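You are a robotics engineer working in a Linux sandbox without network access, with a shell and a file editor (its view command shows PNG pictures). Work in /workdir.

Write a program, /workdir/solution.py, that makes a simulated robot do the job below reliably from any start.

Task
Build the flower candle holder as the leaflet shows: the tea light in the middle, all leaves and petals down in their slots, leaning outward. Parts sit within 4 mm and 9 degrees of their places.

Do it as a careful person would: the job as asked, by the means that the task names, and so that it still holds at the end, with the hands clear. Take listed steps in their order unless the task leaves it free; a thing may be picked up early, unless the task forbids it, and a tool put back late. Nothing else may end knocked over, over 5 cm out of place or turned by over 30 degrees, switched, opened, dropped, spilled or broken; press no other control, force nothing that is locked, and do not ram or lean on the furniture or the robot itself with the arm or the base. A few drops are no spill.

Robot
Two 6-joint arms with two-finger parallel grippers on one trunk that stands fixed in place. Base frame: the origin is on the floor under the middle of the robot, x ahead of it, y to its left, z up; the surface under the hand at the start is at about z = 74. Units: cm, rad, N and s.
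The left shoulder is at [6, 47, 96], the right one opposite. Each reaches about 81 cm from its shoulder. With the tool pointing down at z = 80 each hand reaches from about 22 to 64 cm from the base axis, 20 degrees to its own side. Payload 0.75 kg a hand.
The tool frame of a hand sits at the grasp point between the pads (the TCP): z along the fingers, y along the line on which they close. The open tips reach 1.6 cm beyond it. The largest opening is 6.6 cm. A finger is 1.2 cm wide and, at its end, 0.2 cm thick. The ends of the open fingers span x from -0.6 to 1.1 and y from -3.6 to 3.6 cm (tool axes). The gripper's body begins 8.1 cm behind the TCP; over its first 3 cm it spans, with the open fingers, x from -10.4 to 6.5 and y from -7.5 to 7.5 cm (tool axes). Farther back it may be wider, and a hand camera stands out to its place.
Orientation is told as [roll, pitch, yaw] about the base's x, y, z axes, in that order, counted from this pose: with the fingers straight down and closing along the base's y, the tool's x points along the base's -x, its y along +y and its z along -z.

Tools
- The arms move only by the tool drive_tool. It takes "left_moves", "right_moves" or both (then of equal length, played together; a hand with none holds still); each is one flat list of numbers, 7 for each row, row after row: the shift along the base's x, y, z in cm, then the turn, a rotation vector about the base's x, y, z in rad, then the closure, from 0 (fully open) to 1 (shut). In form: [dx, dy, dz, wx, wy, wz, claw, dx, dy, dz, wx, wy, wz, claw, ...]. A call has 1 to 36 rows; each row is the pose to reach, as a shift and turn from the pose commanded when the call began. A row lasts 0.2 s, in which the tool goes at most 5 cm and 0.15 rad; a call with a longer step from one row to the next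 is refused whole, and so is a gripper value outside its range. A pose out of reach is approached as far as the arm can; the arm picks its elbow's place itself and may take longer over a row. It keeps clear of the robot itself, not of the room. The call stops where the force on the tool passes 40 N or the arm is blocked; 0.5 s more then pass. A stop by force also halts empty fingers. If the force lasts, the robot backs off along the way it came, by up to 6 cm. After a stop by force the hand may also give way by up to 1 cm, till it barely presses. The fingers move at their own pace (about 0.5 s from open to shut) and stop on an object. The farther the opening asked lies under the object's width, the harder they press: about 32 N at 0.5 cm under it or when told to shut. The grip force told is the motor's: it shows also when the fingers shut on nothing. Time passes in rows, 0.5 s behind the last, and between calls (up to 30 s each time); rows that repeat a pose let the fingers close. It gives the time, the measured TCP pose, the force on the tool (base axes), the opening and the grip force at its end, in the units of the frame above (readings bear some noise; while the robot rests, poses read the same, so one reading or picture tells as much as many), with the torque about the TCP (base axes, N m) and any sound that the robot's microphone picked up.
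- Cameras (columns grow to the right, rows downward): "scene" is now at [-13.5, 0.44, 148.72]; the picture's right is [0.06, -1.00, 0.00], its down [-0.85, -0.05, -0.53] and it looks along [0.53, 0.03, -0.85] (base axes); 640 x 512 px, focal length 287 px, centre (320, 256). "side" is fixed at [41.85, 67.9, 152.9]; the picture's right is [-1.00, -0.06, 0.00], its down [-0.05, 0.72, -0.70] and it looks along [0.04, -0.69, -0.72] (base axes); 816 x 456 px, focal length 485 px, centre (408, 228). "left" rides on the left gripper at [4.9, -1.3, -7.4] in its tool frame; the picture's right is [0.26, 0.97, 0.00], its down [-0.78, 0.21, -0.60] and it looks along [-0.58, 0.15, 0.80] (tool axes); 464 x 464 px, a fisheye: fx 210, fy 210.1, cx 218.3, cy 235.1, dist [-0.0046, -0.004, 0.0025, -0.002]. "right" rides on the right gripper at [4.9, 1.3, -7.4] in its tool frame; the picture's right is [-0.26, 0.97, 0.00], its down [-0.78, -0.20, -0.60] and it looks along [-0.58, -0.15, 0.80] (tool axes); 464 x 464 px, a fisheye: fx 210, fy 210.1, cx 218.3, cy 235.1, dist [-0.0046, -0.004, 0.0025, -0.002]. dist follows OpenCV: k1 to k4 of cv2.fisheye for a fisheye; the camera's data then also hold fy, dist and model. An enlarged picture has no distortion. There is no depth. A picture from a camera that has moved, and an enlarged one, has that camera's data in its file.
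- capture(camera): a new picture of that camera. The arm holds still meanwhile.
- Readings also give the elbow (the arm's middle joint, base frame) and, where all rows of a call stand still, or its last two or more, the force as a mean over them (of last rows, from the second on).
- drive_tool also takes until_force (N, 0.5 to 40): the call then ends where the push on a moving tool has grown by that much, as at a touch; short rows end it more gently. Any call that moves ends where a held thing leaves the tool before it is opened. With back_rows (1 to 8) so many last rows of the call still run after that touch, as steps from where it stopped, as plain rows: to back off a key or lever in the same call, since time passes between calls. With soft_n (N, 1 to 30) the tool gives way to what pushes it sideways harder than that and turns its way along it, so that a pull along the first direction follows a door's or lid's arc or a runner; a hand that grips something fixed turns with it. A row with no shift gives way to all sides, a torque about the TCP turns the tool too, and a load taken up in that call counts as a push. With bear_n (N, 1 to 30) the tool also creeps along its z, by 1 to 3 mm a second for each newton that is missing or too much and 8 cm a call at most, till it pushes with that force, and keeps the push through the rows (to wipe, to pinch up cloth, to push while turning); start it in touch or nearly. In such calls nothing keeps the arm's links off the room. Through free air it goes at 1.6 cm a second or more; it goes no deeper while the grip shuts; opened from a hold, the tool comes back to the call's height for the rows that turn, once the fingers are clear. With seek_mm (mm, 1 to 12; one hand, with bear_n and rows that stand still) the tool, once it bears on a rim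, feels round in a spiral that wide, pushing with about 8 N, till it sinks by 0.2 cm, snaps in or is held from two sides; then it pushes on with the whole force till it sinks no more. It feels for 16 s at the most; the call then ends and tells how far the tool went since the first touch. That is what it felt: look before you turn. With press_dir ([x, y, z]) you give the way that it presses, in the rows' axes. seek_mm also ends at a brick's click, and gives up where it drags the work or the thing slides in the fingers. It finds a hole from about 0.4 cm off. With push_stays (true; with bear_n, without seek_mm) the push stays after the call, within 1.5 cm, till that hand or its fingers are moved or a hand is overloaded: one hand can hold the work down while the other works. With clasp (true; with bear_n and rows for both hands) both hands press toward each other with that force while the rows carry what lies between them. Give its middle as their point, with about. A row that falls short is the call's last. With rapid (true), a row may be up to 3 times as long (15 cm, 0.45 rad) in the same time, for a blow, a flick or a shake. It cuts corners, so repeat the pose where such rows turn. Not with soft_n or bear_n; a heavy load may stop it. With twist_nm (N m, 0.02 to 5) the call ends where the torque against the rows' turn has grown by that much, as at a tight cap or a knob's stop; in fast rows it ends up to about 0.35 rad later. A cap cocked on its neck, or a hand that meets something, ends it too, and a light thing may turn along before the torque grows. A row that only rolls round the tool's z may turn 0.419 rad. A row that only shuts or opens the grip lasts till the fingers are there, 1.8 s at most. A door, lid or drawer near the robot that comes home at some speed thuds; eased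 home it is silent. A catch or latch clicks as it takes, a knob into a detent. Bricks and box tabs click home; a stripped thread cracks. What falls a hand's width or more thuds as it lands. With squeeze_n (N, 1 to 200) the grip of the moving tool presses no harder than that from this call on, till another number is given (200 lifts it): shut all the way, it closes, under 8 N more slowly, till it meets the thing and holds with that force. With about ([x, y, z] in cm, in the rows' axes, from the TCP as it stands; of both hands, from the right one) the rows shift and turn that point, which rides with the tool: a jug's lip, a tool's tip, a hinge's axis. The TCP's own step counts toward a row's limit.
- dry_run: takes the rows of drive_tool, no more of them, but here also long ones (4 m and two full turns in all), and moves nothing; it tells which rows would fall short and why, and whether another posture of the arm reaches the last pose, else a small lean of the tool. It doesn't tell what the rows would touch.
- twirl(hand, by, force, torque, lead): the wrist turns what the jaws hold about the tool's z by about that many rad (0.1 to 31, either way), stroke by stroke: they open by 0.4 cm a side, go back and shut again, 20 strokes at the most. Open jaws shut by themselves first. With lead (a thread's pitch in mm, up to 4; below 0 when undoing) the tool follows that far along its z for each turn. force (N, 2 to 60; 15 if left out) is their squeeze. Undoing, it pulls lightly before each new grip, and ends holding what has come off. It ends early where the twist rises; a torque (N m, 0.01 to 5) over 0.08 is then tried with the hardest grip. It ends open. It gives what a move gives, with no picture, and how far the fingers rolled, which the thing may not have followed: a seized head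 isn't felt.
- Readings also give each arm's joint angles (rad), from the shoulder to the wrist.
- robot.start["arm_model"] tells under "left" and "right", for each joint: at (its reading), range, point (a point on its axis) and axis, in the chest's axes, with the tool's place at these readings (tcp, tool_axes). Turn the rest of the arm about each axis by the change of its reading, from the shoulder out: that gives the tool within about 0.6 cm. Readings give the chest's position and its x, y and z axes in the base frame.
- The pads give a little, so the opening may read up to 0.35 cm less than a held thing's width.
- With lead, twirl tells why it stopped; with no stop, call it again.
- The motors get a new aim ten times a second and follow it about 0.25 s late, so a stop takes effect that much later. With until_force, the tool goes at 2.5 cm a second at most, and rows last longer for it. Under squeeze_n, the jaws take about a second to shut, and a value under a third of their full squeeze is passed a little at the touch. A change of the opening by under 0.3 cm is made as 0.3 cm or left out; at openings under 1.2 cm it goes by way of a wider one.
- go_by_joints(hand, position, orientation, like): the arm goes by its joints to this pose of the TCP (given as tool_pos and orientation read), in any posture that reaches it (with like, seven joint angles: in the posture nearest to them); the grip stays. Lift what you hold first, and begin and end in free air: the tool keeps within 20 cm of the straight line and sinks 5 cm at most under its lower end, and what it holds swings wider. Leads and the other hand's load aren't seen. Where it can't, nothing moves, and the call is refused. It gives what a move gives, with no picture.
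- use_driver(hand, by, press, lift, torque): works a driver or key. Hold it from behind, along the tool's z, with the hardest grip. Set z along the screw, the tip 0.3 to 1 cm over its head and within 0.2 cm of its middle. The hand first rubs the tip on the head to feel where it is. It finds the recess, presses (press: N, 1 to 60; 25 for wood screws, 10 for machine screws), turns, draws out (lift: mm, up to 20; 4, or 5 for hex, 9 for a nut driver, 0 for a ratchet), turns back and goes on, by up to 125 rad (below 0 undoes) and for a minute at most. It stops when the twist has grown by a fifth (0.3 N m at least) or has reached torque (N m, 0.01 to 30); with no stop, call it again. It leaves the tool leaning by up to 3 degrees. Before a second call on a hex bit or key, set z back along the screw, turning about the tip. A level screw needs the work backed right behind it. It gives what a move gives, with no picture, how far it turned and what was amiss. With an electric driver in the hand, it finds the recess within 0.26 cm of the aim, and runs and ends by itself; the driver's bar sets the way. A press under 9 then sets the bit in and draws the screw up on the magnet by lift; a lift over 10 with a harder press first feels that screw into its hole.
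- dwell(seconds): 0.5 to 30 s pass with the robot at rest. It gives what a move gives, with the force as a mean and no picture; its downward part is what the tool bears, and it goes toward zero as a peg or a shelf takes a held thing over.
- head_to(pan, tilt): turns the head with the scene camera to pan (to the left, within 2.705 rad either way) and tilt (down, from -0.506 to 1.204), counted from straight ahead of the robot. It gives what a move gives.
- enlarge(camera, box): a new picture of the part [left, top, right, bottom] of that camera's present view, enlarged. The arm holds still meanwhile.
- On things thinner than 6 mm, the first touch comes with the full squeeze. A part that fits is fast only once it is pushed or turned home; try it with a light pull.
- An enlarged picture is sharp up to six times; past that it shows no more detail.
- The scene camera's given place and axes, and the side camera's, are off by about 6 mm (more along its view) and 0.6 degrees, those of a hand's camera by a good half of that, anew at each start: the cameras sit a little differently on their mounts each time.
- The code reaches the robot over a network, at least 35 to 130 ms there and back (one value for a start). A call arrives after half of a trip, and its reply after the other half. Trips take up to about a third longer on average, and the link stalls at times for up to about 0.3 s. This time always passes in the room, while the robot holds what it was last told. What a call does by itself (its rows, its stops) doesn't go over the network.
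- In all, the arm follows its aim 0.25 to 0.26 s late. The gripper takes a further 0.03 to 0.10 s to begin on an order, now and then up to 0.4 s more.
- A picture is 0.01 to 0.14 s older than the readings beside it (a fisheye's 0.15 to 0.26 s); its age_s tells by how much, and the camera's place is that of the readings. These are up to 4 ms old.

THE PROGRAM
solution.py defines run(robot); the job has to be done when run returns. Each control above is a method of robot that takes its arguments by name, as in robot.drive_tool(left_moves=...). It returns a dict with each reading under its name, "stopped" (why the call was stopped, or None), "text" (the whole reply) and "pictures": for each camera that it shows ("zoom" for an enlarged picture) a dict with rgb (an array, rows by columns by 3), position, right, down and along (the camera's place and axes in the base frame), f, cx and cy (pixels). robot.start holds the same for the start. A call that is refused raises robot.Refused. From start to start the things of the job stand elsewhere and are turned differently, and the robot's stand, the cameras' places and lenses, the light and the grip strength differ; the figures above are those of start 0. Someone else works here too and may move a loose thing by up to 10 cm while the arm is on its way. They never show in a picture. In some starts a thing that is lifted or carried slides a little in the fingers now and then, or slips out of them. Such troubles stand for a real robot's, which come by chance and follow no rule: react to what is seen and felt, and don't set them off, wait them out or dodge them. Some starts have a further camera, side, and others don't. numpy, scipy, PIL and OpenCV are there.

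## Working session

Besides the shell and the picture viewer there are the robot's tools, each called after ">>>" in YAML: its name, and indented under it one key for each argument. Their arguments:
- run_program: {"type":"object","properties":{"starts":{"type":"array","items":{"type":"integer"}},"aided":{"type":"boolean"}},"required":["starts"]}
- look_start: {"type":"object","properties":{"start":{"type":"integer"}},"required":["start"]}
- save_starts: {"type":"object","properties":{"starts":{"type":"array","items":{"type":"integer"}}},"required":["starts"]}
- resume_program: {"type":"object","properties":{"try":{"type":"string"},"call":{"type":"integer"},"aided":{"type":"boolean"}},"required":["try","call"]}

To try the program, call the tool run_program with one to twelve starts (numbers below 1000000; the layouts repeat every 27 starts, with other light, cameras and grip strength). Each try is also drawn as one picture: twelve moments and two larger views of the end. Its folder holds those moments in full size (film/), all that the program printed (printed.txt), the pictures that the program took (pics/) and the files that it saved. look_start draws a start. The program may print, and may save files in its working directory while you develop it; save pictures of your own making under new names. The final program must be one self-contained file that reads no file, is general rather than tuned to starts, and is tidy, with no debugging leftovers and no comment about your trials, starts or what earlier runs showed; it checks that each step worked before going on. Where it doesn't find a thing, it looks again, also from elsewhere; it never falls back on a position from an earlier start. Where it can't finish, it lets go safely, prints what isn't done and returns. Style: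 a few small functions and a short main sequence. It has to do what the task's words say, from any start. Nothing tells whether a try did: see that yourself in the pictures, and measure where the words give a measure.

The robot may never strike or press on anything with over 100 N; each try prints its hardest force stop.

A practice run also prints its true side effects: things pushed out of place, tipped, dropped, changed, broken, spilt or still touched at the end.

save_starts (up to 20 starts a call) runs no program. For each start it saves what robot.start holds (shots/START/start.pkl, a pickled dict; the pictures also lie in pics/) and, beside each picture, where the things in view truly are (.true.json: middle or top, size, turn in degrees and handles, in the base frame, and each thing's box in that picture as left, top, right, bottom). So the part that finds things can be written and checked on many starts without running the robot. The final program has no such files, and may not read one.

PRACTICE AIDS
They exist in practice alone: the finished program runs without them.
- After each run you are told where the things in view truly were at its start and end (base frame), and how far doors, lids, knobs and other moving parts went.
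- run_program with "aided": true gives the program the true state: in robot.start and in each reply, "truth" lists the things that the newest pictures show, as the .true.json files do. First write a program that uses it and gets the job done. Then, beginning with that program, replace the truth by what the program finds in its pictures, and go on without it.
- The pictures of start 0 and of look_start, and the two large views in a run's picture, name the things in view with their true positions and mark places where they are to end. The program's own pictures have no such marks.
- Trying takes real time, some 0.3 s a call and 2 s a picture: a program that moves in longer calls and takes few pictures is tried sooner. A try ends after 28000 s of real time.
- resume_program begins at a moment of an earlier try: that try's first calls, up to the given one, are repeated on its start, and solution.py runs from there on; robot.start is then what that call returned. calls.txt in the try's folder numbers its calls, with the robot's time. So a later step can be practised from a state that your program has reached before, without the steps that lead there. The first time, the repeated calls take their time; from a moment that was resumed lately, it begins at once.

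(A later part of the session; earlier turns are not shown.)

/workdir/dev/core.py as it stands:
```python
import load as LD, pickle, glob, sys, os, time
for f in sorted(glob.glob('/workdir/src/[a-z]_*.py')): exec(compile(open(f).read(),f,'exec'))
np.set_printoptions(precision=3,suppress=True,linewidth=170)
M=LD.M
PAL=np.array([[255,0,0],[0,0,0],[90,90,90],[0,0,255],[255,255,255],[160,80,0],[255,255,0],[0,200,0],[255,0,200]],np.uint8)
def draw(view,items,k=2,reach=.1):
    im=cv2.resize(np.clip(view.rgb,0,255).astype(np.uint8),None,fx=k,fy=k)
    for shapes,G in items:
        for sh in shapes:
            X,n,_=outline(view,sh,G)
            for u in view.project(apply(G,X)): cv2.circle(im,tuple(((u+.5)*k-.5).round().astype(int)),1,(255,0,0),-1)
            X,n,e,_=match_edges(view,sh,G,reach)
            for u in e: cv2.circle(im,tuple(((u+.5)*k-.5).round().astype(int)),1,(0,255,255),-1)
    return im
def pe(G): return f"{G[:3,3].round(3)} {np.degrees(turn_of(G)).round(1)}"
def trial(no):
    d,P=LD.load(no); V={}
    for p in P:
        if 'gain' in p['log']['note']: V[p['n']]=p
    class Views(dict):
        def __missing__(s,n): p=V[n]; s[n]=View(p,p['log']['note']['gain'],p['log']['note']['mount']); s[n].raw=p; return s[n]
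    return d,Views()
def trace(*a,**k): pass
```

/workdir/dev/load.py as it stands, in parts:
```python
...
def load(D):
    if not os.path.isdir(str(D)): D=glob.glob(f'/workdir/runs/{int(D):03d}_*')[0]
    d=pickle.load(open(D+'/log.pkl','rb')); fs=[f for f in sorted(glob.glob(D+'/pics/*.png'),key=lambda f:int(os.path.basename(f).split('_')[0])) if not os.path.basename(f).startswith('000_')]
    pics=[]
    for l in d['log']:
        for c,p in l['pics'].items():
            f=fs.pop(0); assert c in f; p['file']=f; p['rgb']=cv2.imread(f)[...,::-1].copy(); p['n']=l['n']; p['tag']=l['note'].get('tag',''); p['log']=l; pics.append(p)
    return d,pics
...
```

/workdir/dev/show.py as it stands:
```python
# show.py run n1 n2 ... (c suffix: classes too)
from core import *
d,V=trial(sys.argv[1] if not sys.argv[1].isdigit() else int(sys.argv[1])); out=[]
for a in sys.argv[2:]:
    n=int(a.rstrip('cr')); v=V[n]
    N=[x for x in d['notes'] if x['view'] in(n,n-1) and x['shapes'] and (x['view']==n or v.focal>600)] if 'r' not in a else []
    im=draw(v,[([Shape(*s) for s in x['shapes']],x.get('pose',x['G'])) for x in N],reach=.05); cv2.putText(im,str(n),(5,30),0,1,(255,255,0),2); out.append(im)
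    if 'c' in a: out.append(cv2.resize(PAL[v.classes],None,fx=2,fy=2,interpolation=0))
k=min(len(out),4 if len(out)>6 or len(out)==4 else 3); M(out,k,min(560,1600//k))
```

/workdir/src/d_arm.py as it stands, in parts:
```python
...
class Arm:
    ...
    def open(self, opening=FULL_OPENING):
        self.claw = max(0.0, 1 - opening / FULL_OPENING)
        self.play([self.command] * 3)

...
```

View /tmp/m.png

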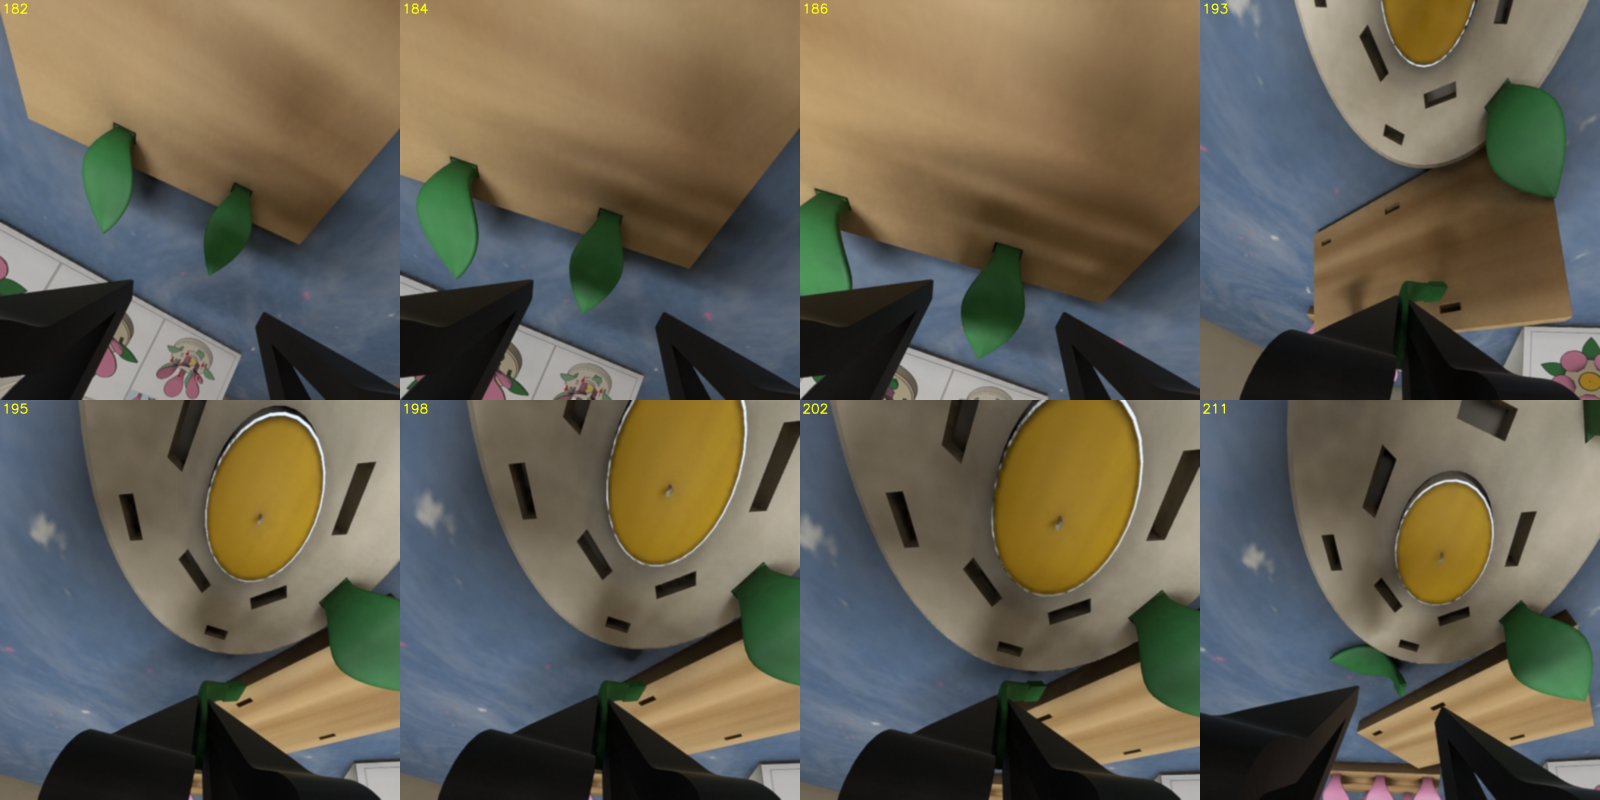

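```bash
cd /workdir && python - <<'E'
import pickle
for D,ns,h in (('020_start3',range(19,24),'left'),('020_start2',list(range(186,193))+list(range(226,232)),'left'),('020_start0',range(187,193),'left')):
    d=pickle.load(open(f'runs/{D}/log.pkl','rb')); print(D)
    for n in ns:
        r=d['log'][n-1]['reply']
        if 'clock' in r: print(n,r['clock'],r[h+'_tool_pos'],r[h+'_width'],r[h+'_finger_force'],len(d['log'][n-1]['args'][h+'_moves'])//7,[k+str(r[k]) for k in r if 'sound' in k or 'hear' in k])
print(pickle.load(open(f'runs/020_start3/log.pkl','rb'))['log'][22]['reply']['text'][:400])
E
cat runs/020_start1/trace.txt; cd dev; python show.py /workdir/runs/020_start2 221 223 225 184 186
```

```text
020_start3
19 29.7 [38.96, 14.29, 76.66] 5.6 0.1 5 []
20 31.6 [38.97, 14.28, 76.68] 3.68 27.5 6 []
21 33.8 [38.93, 14.34, 79.48] 3.68 26.6 8 []
22 36.4 [38.83, 14.32, 91.91] 3.68 27.1 10 []
23 40.7 [29.91, 48.03, 100.65] 0.0 21.2 18 ['heardthud']
020_start2
187 291.9 [53.41, 24.73, 78.85] 6.6 0.1 8 []
189 293.6 [53.53, 25.01, 78.71] 6.6 0.0 5 []
190 295.8 [53.52, 25.03, 78.72] 2.79 32.1 6 []
191 298.6 [53.41, 25.16, 81.4] 2.73 30.5 11 []
192 300.9 [53.43, 25.17, 92.0] 2.73 30.6 9 []
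226 345.7 [54.72, 32.56, 78.74] 6.6 0.0 5 []
227 347.8 [54.75, 32.6, 78.77] 2.7 32.9 6 []
228 350.6 [54.58, 32.8, 81.24] 2.64 33.5 11 []
229 353.0 [54.53, 32.9, 92.15] 2.61 33.2 9 []
230 356.5 [41.04, 0.82, 91.84] 0.21 32.9 15 []
231 358.5 [40.79, 0.72, 86.34] 0.0 26.2 7 []
020_start0
187 291.9 [52.57, 30.02, 78.96] 6.58 0.0 5 []
188 294.1 [52.56, 29.98, 78.97] 2.78 31.8 6 []
189 296.9 [52.43, 30.01, 81.39] 2.78 32.5 11 []
190 299.3 [52.15, 30.04, 91.53] 2.78 31.9 9 []
191 303.2 [39.3, -3.06, 91.25] 2.76 32.4 16 []
192 305.2 [39.44, -3.73, 87.5] 0.39 31.7 7 []
clock: 40.7
left_tool_pos: [29.91, 48.03, 100.65]
left_orientation: [0.005, -0.374, 0.002]
left_force: [-1.9, 1.3, -0.1]
left_torque: [0.0, -0.02, 0.01]
left_width: 0.0
left_finger_force: 21.2
left_joint angles: [-0.054, -0.635, 0.0, 2.354, 0.016, 1.051, -0.058]
left_elbow: [-7.0, 46.28, 123.69]
right_tool_pos: [29.96, -48.02, 100.73]
right_orientation: [-0.002, -0.375, 0.003]
right_force: [-1.8, 
10 survey  base=[52.75  2.75 76.4 ] light=[40.    5.   75.65] stock=[5, 5]
10 take light  azimuth=-51.02 pitch=6
14 light [40.1   4.79 75.84] [  1.2   0.9 -51. ] share=1.00 moved=[ 0.1  -0.21  0.19]
16 light [40.65  5.02 76.11] [  1.2   0.9 -51. ] share=0.00 moved=[0.55 0.23 0.27]
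```

View /tmp/m.png

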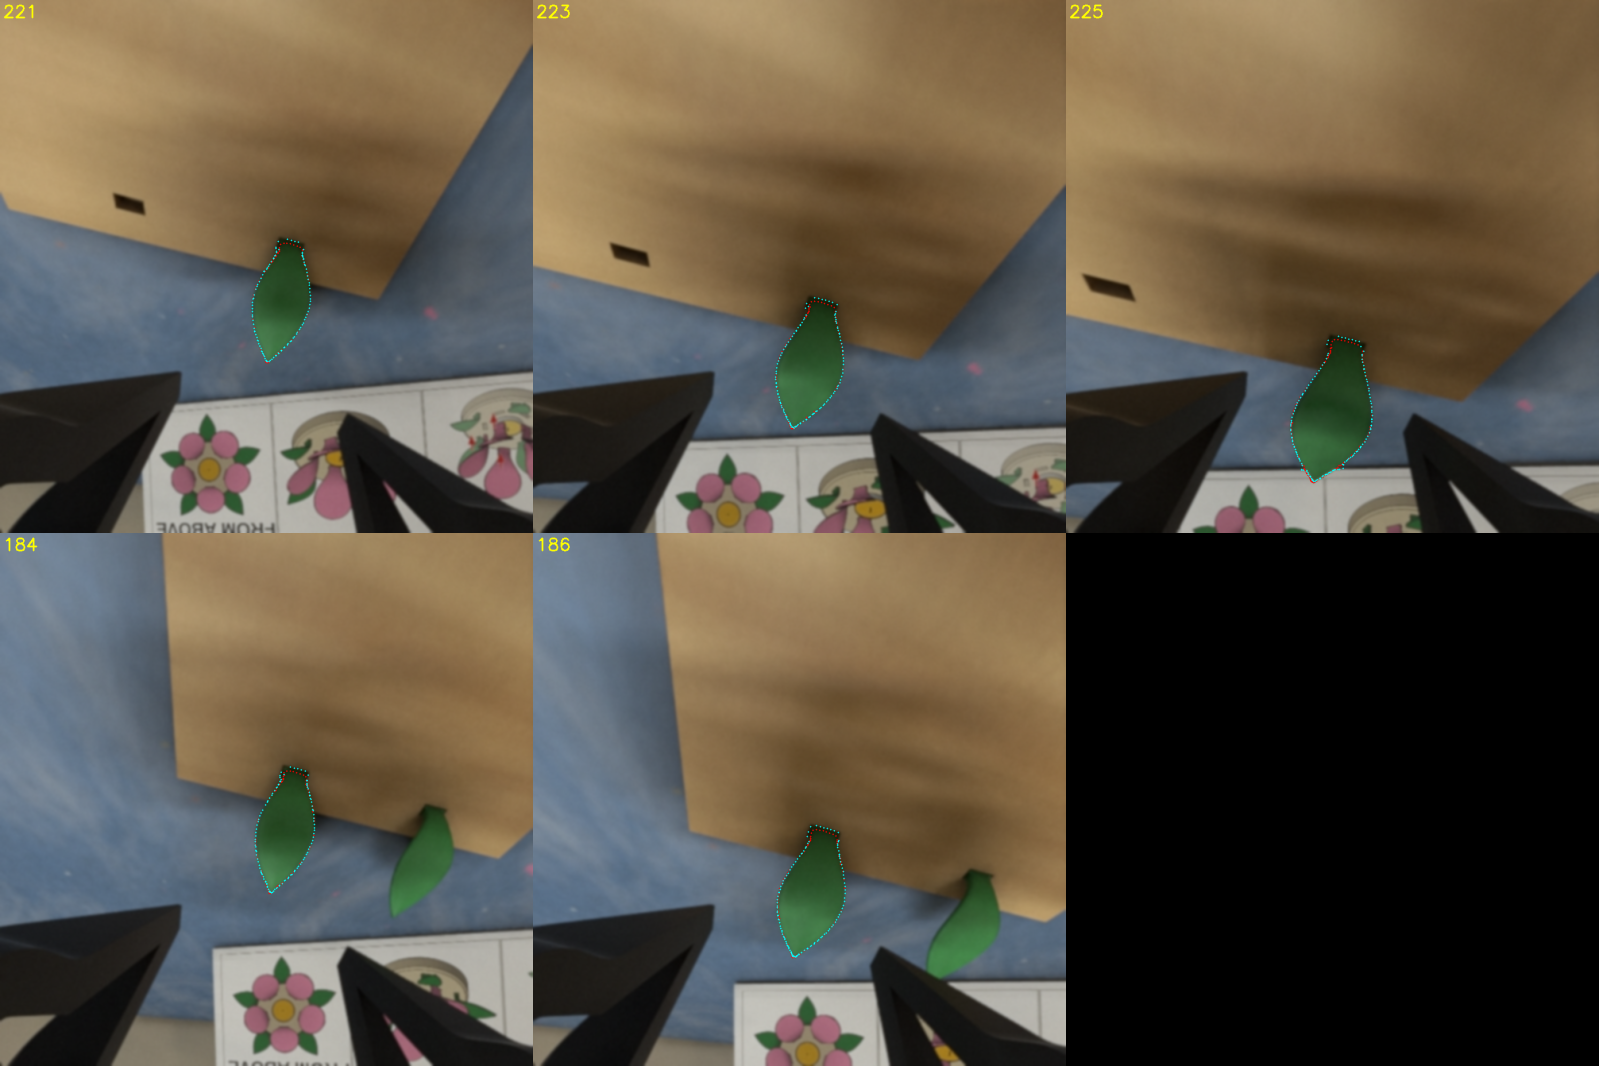

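View /workdir/runs/020_start2/film.png

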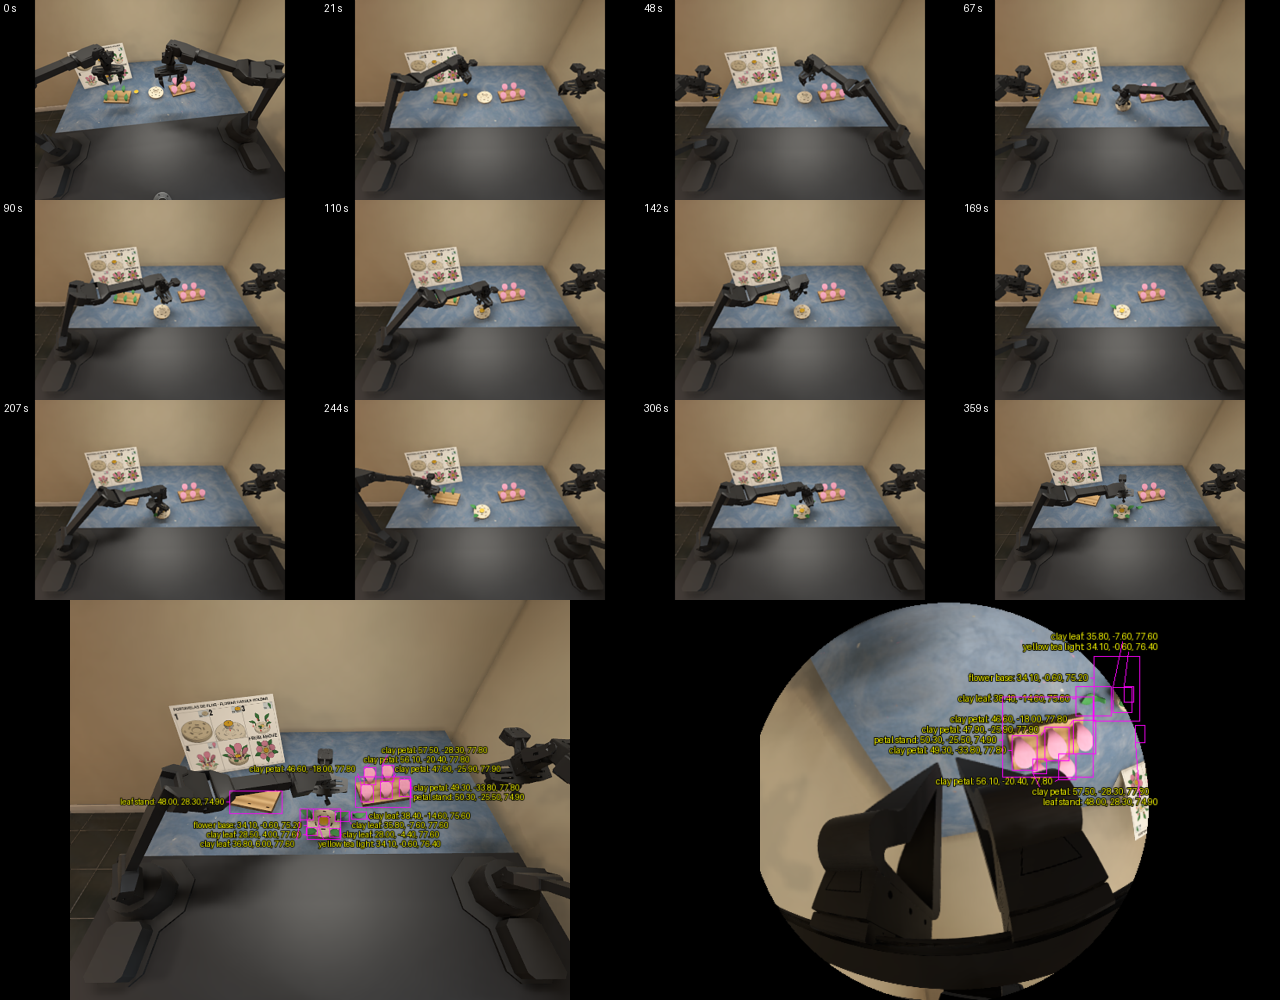

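```bash
cd /workdir; ls; wc -l src/*
```

```text
__pycache__
dev
pics
runs
shots
solution.py
src
start0
   71 src/a_geometry.py
   70 src/b_kit.py
  155 src/c_vision.py
  164 src/d_arm.py
  129 src/e_find.py
   67 src/f_pick.py
  104 src/g_base.py
  123 src/h_place.py
  883 total
```

```bash
cd /workdir; cat src/a_geometry.py src/b_kit.py src/c_vision.py
```

```text
"""Builds the flower candle holder: tea light, five leaves, five petals.

Poses are 4x4 matrices in the robot's base frame; lengths are in cm.
"""
import itertools
from collections import namedtuple

import cv2
import numpy as np
from scipy.interpolate import CubicSpline
from scipy.optimize import linear_sum_assignment
from scipy.spatial.transform import Rotation

# ---------------------------------------------------------------- geometry

DOWN = np.diag([-1.0, 1.0, -1.0])


def pose(place=(0, 0, 0), turn=(0, 0, 0)):
    matrix = np.eye(4)
    matrix[:3, :3] = cv2.Rodrigues(np.array(turn, float))[0]
    matrix[:3, 3] = place
    return matrix


def frame(axes, place):
    return pose(place, Rotation.from_matrix(axes).as_rotvec())


def inverse(matrix):
    return np.linalg.inv(matrix)


def apply(matrix, points):
    return np.asarray(points, float) @ matrix[:3, :3].T + matrix[:3, 3]


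def turn_of(matrix):
    return Rotation.from_matrix(matrix[:3, :3]).as_rotvec()


def heading(matrix):
    return np.arctan2(matrix[1, 0], matrix[0, 0])


def upright(place, yaw=0.0):
    return pose(place, (0, 0, yaw))


def raised(matrix, height):
    return pose((0, 0, height)) @ matrix


def aim(place, azimuth=0.0, pitch=0.0, roll=0.0, twist=0.0):
    """Tool at a place, fingers leaning from straight down toward an azimuth (degrees)."""
    turn = Rotation.from_euler('ZXY', [azimuth, roll, -pitch], degrees=True).as_matrix()
    return frame(turn @ DOWN, place) @ upright((0, 0, 0), np.radians(twist))


def circle(radius, z, count=60):
    angle = np.linspace(0, 2 * np.pi, count, endpoint=False)
    return np.c_[radius * np.cos(angle), radius * np.sin(angle), np.full(count, z)]


def box(xs, ys, zs):
    return np.array(list(itertools.product(xs, ys, zs)), float)


def slab(length, width, heights):
    return box((-length / 2, length / 2), (-width / 2, width / 2), heights)


# ---------------------------------------------------------------- the kit

UNSEEN, FINGER, DARK, CLOTH, CREAM, WOOD, WAX, GREEN, PINK = range(9)

# The outline of a union of convex pieces, with the colours expected on its two sides.
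Shape = namedtuple('Shape', 'pieces inside outside by_warmth', defaults=[False])
Part = namedtuple('Part', 'name hand colour shape blade waist width depth tab slots')

TABLE_TOP, STAND_TOP, BASE_TOP = 74.0, 75.8, 76.4
STAND_SLOTS = [(-4.5, -8), (-4.5, 0), (-4.5, 8), (4.5, -4), (4.5, 4)]
BASE_RADIUS, HOLE_DEPTH = 6.3, 0.7
LIGHT_RADIUS, LIGHT_HEIGHT = 1.9, 1.65
TAB_LENGTH, TAB_THICKNESS, SLOT_PLAY = 1.3, 0.5, 0.04


def blade_surface(length, widths, leans, thickness, cupping, squareness):
    """Rings of points along a blade that rises from the origin and leans toward x."""
    def along(values, where):
        return CubicSpline(np.linspace(0, 1, len(values)), values)(where)

    station = np.linspace(0, 0.99, 30)[:, None]
    share, fine = np.sin(station * np.pi / 2), np.linspace(0.0025, 0.9975, 200)
    spine = np.r_[0, np.cumsum(np.exp(1j * along(leans, fine)))] * length / len(fine)
    spine = np.interp(share, np.linspace(0, 1, len(spine)), spine)
    width, depth = along([*widths, 0], station), along(thickness, share) / 2
    ring = circle(1, 0, 24)[:, :2].T
    across, through = np.sign(ring) * np.abs(ring) ** squareness
    y = width * across
    off = depth * width / np.hypot(width, depth / 2) * through - along(cupping, share) * y ** 2
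    point = spine + 1j * off * np.exp(1j * along(leans, share))
    return np.stack([point.imag, y, point.real], -1)


def make_part(name, hand, colour, tab_width, slot_radius, first_slot, *blade):
    rings = blade_surface(*blade)
    tab = np.vstack([slab(TAB_THICKNESS, tab_width, (0, 0.2 - TAB_LENGTH)),
                     slab(TAB_THICKNESS - 0.24, tab_width - 0.24, (-TAB_LENGTH,))])
    pieces = [tab] + [np.vstack(pair) for pair in zip(rings, rings[1:])]
    widest = rings[rings[:, 0, 1].argmax(), 0]
    slots = [upright((0, 0, 0), np.radians(first_slot + 72 * k)) @ pose((slot_radius, 0, 0)) for k in range(5)]
    others = [c for c in (DARK, CLOTH, CREAM, WOOD, WAX, GREEN, PINK) if c != colour]
    return Part(name, hand, colour, Shape(pieces, [colour], others), rings[3:22:2, 4:9:2].reshape(-1, 3),
                widest * (1, 0, 1), 2 * widest[1], TAB_LENGTH, tab_width, slots)


LEAF = make_part('leaf', 'left', GREEN, 1.2, 4.9, 36, 6.5,
                 (.621, .743, 1.166, 1.484, 1.433, 1.21, .871, .522, .237, .106),
                 (-.106, .502, 1.107, 1.248, 1.324), (.511, .432, .386), (-.006, -.004, -.146), 0.59)
PETAL = make_part('petal', 'right', PINK, 1.6, 3.1, 0, 7.307,
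                  (.819, .997, 1.582, 2.203, 2.489, 2.448, 2.236, 1.819, 1.282, .562),
                  (.003, .356, .826, .948, .953), (.504, .645, .52), (.057, .032, .076), 0.86)
LIGHT = Part('tea light', 'left', WAX, Shape([circle(1.82, 0)], [WAX], [FINGER, DARK, CLOTH, CREAM, WOOD], True),
             circle(0.9, 0, 12), np.array([0, 0, -0.4]), 2 * LIGHT_RADIUS, HOLE_DEPTH, None,
             [pose((0, 0, LIGHT_HEIGHT - HOLE_DEPTH))])
KIT = LIGHT, LEAF, PETAL

RIM = Shape([np.vstack([circle(6.0, 0), circle(BASE_RADIUS, -0.3)])], [CREAM, WOOD], [DARK, CLOTH])


def slot_shape(part, numbers):
    mouth = slab(TAB_THICKNESS + SLOT_PLAY, part.tab + SLOT_PLAY, (0,))
    return Shape([apply(part.slots[k], mouth) for k in numbers], [DARK], [CREAM, WOOD])


def fingertips(opening):
    tip = np.array([(-.2, 0, 1.58), (.8, 0, 1.58), (-.2, .16, 1.58), (.8, .16, 1.58),
                    (-.75, .15, 0), (.95, .15, 0), (-.4, .95, 0), (1.12, .87, 0)]) + (0, opening / 2, 0)
    return Shape([tip, tip * (1, -1, 1)], [FINGER, DARK], [CLOTH, CREAM, WOOD, WAX, GREEN, PINK])


# ---------------------------------------------------------------- pictures

class View:
    """An enlarged picture with its camera and a colour class for every pixel."""

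    def __init__(self, picture, gain=1.0, mount=(0, 0, 0)):
        axes = np.array([picture['right'], picture['down'], picture['along']]).T
        self.camera = frame(axes, picture['position']) @ pose(mount)
        self.focal, self.centre = picture['f'], np.array([picture['cx'], picture['cy']])
        self.rgb = cv2.GaussianBlur((picture['rgb'] * gain).astype(np.float32), (0, 0), 0.7)
        self.classes = classify(self.rgb)

    def depth(self, points):
        return np.maximum(apply(inverse(self.camera), points)[..., 2], 0.5)

    def project(self, points):
        local = apply(inverse(self.camera), points)
        return self.centre + self.focal * local[..., :2] / np.maximum(local[..., 2:], 0.5)

    def on_plane(self, pixel, height):
        ray = self.camera[:3, :3] @ np.r_[(pixel - self.centre) / self.focal, 1]
        return self.camera[:3, 3] + ray * (height - self.camera[2, 3]) / ray[2]

    def classes_at(self, points):
        return sample(self.classes, self.project(points), cv2.INTER_NEAREST)


def sample(image, pixels, how=cv2.INTER_LINEAR):
    found = cv2.remap(image, np.atleast_2d(pixels[..., 0]).astype(np.float32),
                      np.atleast_2d(pixels[..., 1]).astype(np.float32), how)
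    return found.reshape(pixels.shape[:-1] + image.shape[2:])


def warmth_of(rgb):
    return (rgb[..., 0] - rgb[..., 2]) / (rgb.max(-1) + 15)


def classify(rgb):
    red, green, blue = rgb.transpose(2, 0, 1)
    top, warmth = rgb.max(2), warmth_of(rgb)
    scale = top + 15
    rules = [(GREEN, (green - np.maximum(red, blue) > 0.1 * scale) & (top > 30)),
             (PINK, (red - green > 0.13 * scale) & (blue - green > -0.04 * scale) & (top > 50)),
             (DARK, top < 52),
             (WAX, warmth > 0.58),
             (CLOTH, warmth < -0.04),
             (DARK, top < 0.68 * cv2.dilate(top, np.ones((9, 9), np.uint8))),
             (WOOD, warmth > 0.28)]
    classes = np.select([test for _, test in rules], [name for name, _ in rules], CREAM).astype(np.uint8)
    blobs = cv2.connectedComponents(((top < 52) & (classes == DARK)).astype(np.uint8))[1]
    from_border = np.setdiff1d(np.r_[blobs[-1], blobs[:, 0], blobs[:, -1]], 0)
    classes[np.isin(blobs, from_border)] = FINGER
    return classes


def white_balance(view):
    """Channel gains that give the table cloth its usual blue."""
    grid = box(np.arange(28, 62, 0.5), np.arange(-45, 45, 0.5), (TABLE_TOP,))
    colours = sample(view.rgb, view.project(grid))
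    colours = colours[colours.max(1) > 55]
    warmth = (colours[:, 0] - colours[:, 2]) / colours.max(1)
    cloth = np.median(colours[warmth < np.percentile(warmth, 70)], axis=0)
    return np.array([0.85, 1.0, 1.17]) * cloth[1] / cloth


def outline(view, shape, where):
    """Points of a shape that lie on its outline in a picture, their outward normals there, and its mask."""
    mask = np.zeros(view.classes.shape, np.uint8)
    points, normals = [np.zeros((0, 3))], [np.zeros((0, 2))]
    for piece in shape.pieces:
        pixels = view.project(apply(where, piece)).astype(np.float32)
        first = cv2.convexHull(pixels, returnPoints=False).ravel()
        second = np.roll(first, -1)
        cv2.fillConvexPoly(mask, (pixels[first] * 16).astype(np.int32), 1, shift=4)
        sides = pixels[second] - pixels[first]
        lengths = np.linalg.norm(sides, axis=1) + 1e-6
        marks = np.arange(1.5, lengths.sum(), max(3, lengths.sum() / 200))
        side = np.searchsorted(np.cumsum(lengths), marks).clip(0, len(sides) - 1)
        left = ((np.cumsum(lengths)[side] - marks) / lengths[side])[:, None]
        points.append(piece[first[side]] * left + piece[second[side]] * (1 - left))
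        normals.append(sides[side, ::-1] * (1, -1) / lengths[side, None])
    points, normals = np.vstack(points), np.vstack(normals)
    beyond = view.project(apply(where, points)) + 1.8 * normals
    free = (beyond > 4).all(1) & (beyond < np.array(mask.shape[::-1]) - 5).all(1)
    free[free] = mask[tuple(beyond[free].round().astype(int).T[::-1])] == 0
    return points[free], normals[free], mask


def match_edges(view, shape, where, reach, lowest=-np.inf):
    """Outline points that have a fitting edge within reach (cm): points, normals, edge pixels, number sought."""
    points, normals, _ = outline(view, shape, where)
    points, normals = points[points[:, 2] > lowest], normals[points[:, 2] > lowest]
    if not len(points):
        return points, normals, normals, 0
    pixels = view.project(apply(where, points))
    span = int(max(2, reach * view.focal / view.depth(apply(where, points)).mean())) + 3
    steps = np.arange(-span, span + 0.1, 0.5)
    lines = pixels[:, None] + steps[:, None] * normals[:, None]
    classes, colours = sample(view.classes, lines, cv2.INTER_NEAREST), sample(view.rgb, lines)
    if shape.by_warmth:
        colours = 350 * warmth_of(colours)[..., None]
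    fitting = np.isin(classes[:, :-10], shape.inside) & np.isin(classes[:, 10:], shape.outside)
    slope = np.linalg.norm(np.gradient(colours, axis=1), axis=2)
    strength = slope[:, 5:-5] * fitting * (1 - 0.6 * np.abs(steps[5:-5]) / span)
    near = strength.argmax(1)[:, None] + np.arange(2, 9)
    weights = np.take_along_axis(slope, near, 1) ** 3 + 1e-9
    edges = pixels + normals * ((steps[near] * weights).sum(1) / weights.sum(1))[:, None]
    good = strength.max(1) > 3
    in_sight = good | np.isin(classes[:, 2 * span - 6:2 * span + 7], shape.inside + shape.outside).all(1)
    return points[good], normals[good], edges[good], max(in_sight.sum(), len(points) / 4)


def fit(views, shapes, start, slack, reaches, pivot=(0, 0, 0), prior=None, lowest=-np.inf):
    """The pose at which the shapes lie on the pictures' edges, and the share of their outline that does.

    slack tells how far it may be from the prior: degrees about and cm along its own axes, at the pivot.
    """
    where, about = start, pose(pivot)
    prior = start if prior is None else prior
    stiffness = 1 / np.r_[np.radians(slack[:3]), slack[3:]]
    for reach in reaches:
        matches = [(view, *match_edges(view, shape, where, reach, lowest)) for view in views for shape in shapes]
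        for _ in range(4):
            off = inverse(prior @ about) @ where @ about
            rows, gaps, hits = [np.diag(stiffness)], [-stiffness * np.r_[turn_of(off), off[:3, 3]]], 0
            for view, points, normals, edges, _ in matches:
                pixels = view.project(apply(where, points))
                gap = ((edges - pixels) * normals).sum(1)
                pull = np.stack([((view.project(apply(where, points + step)) - pixels) * normals).sum(1)
                                 for step in 0.01 * np.eye(3)], 1) / 0.01
                tolerance = np.maximum(0.6, reach / 3 * np.linalg.norm(pull, axis=1))
                weight = 0.7 / np.hypot(tolerance, gap)
                rows.append(np.c_[np.cross(points - pivot, pull), pull] * weight[:, None])
                gaps.append(gap * weight)
                hits += (np.abs(gap) < 1.5 * tolerance).sum()
            step = np.linalg.lstsq(np.vstack(rows), np.concatenate(gaps), rcond=None)[0]
            where = where @ about @ pose(step[3:], step[:3]) @ inverse(about)
    return where, hits / max(1, sum(match[-1] for match in matches))


def slide_onto(view, shape, where, radius):
    """Shifts a pose across the line of sight, by up to radius (cm), to where the picture shows the shape."""
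    mask = outline(view, shape, where)[2]
    if not mask.any():
        return where
    depth = view.depth(where[:3, 3])
    reach = int(radius * view.focal / depth)
    template = 1.7 * mask - 0.7 * cv2.dilate(mask, np.ones((11, 11), np.uint8))
    seen = np.pad(np.isin(view.classes, shape.inside), reach).astype(np.float32)
    scores = cv2.matchTemplate(seen, template.astype(np.float32), cv2.TM_CCORR)
    offsets = np.mgrid[-reach:reach + 1, -reach:reach + 1][::-1].reshape(2, -1).T
    best = offsets[(scores.ravel() * (1 - 0.3 * (offsets ** 2).sum(1) / reach ** 2)).argmax()]
    return pose(view.camera[:3, :2] @ best * depth / view.focal) @ where
```

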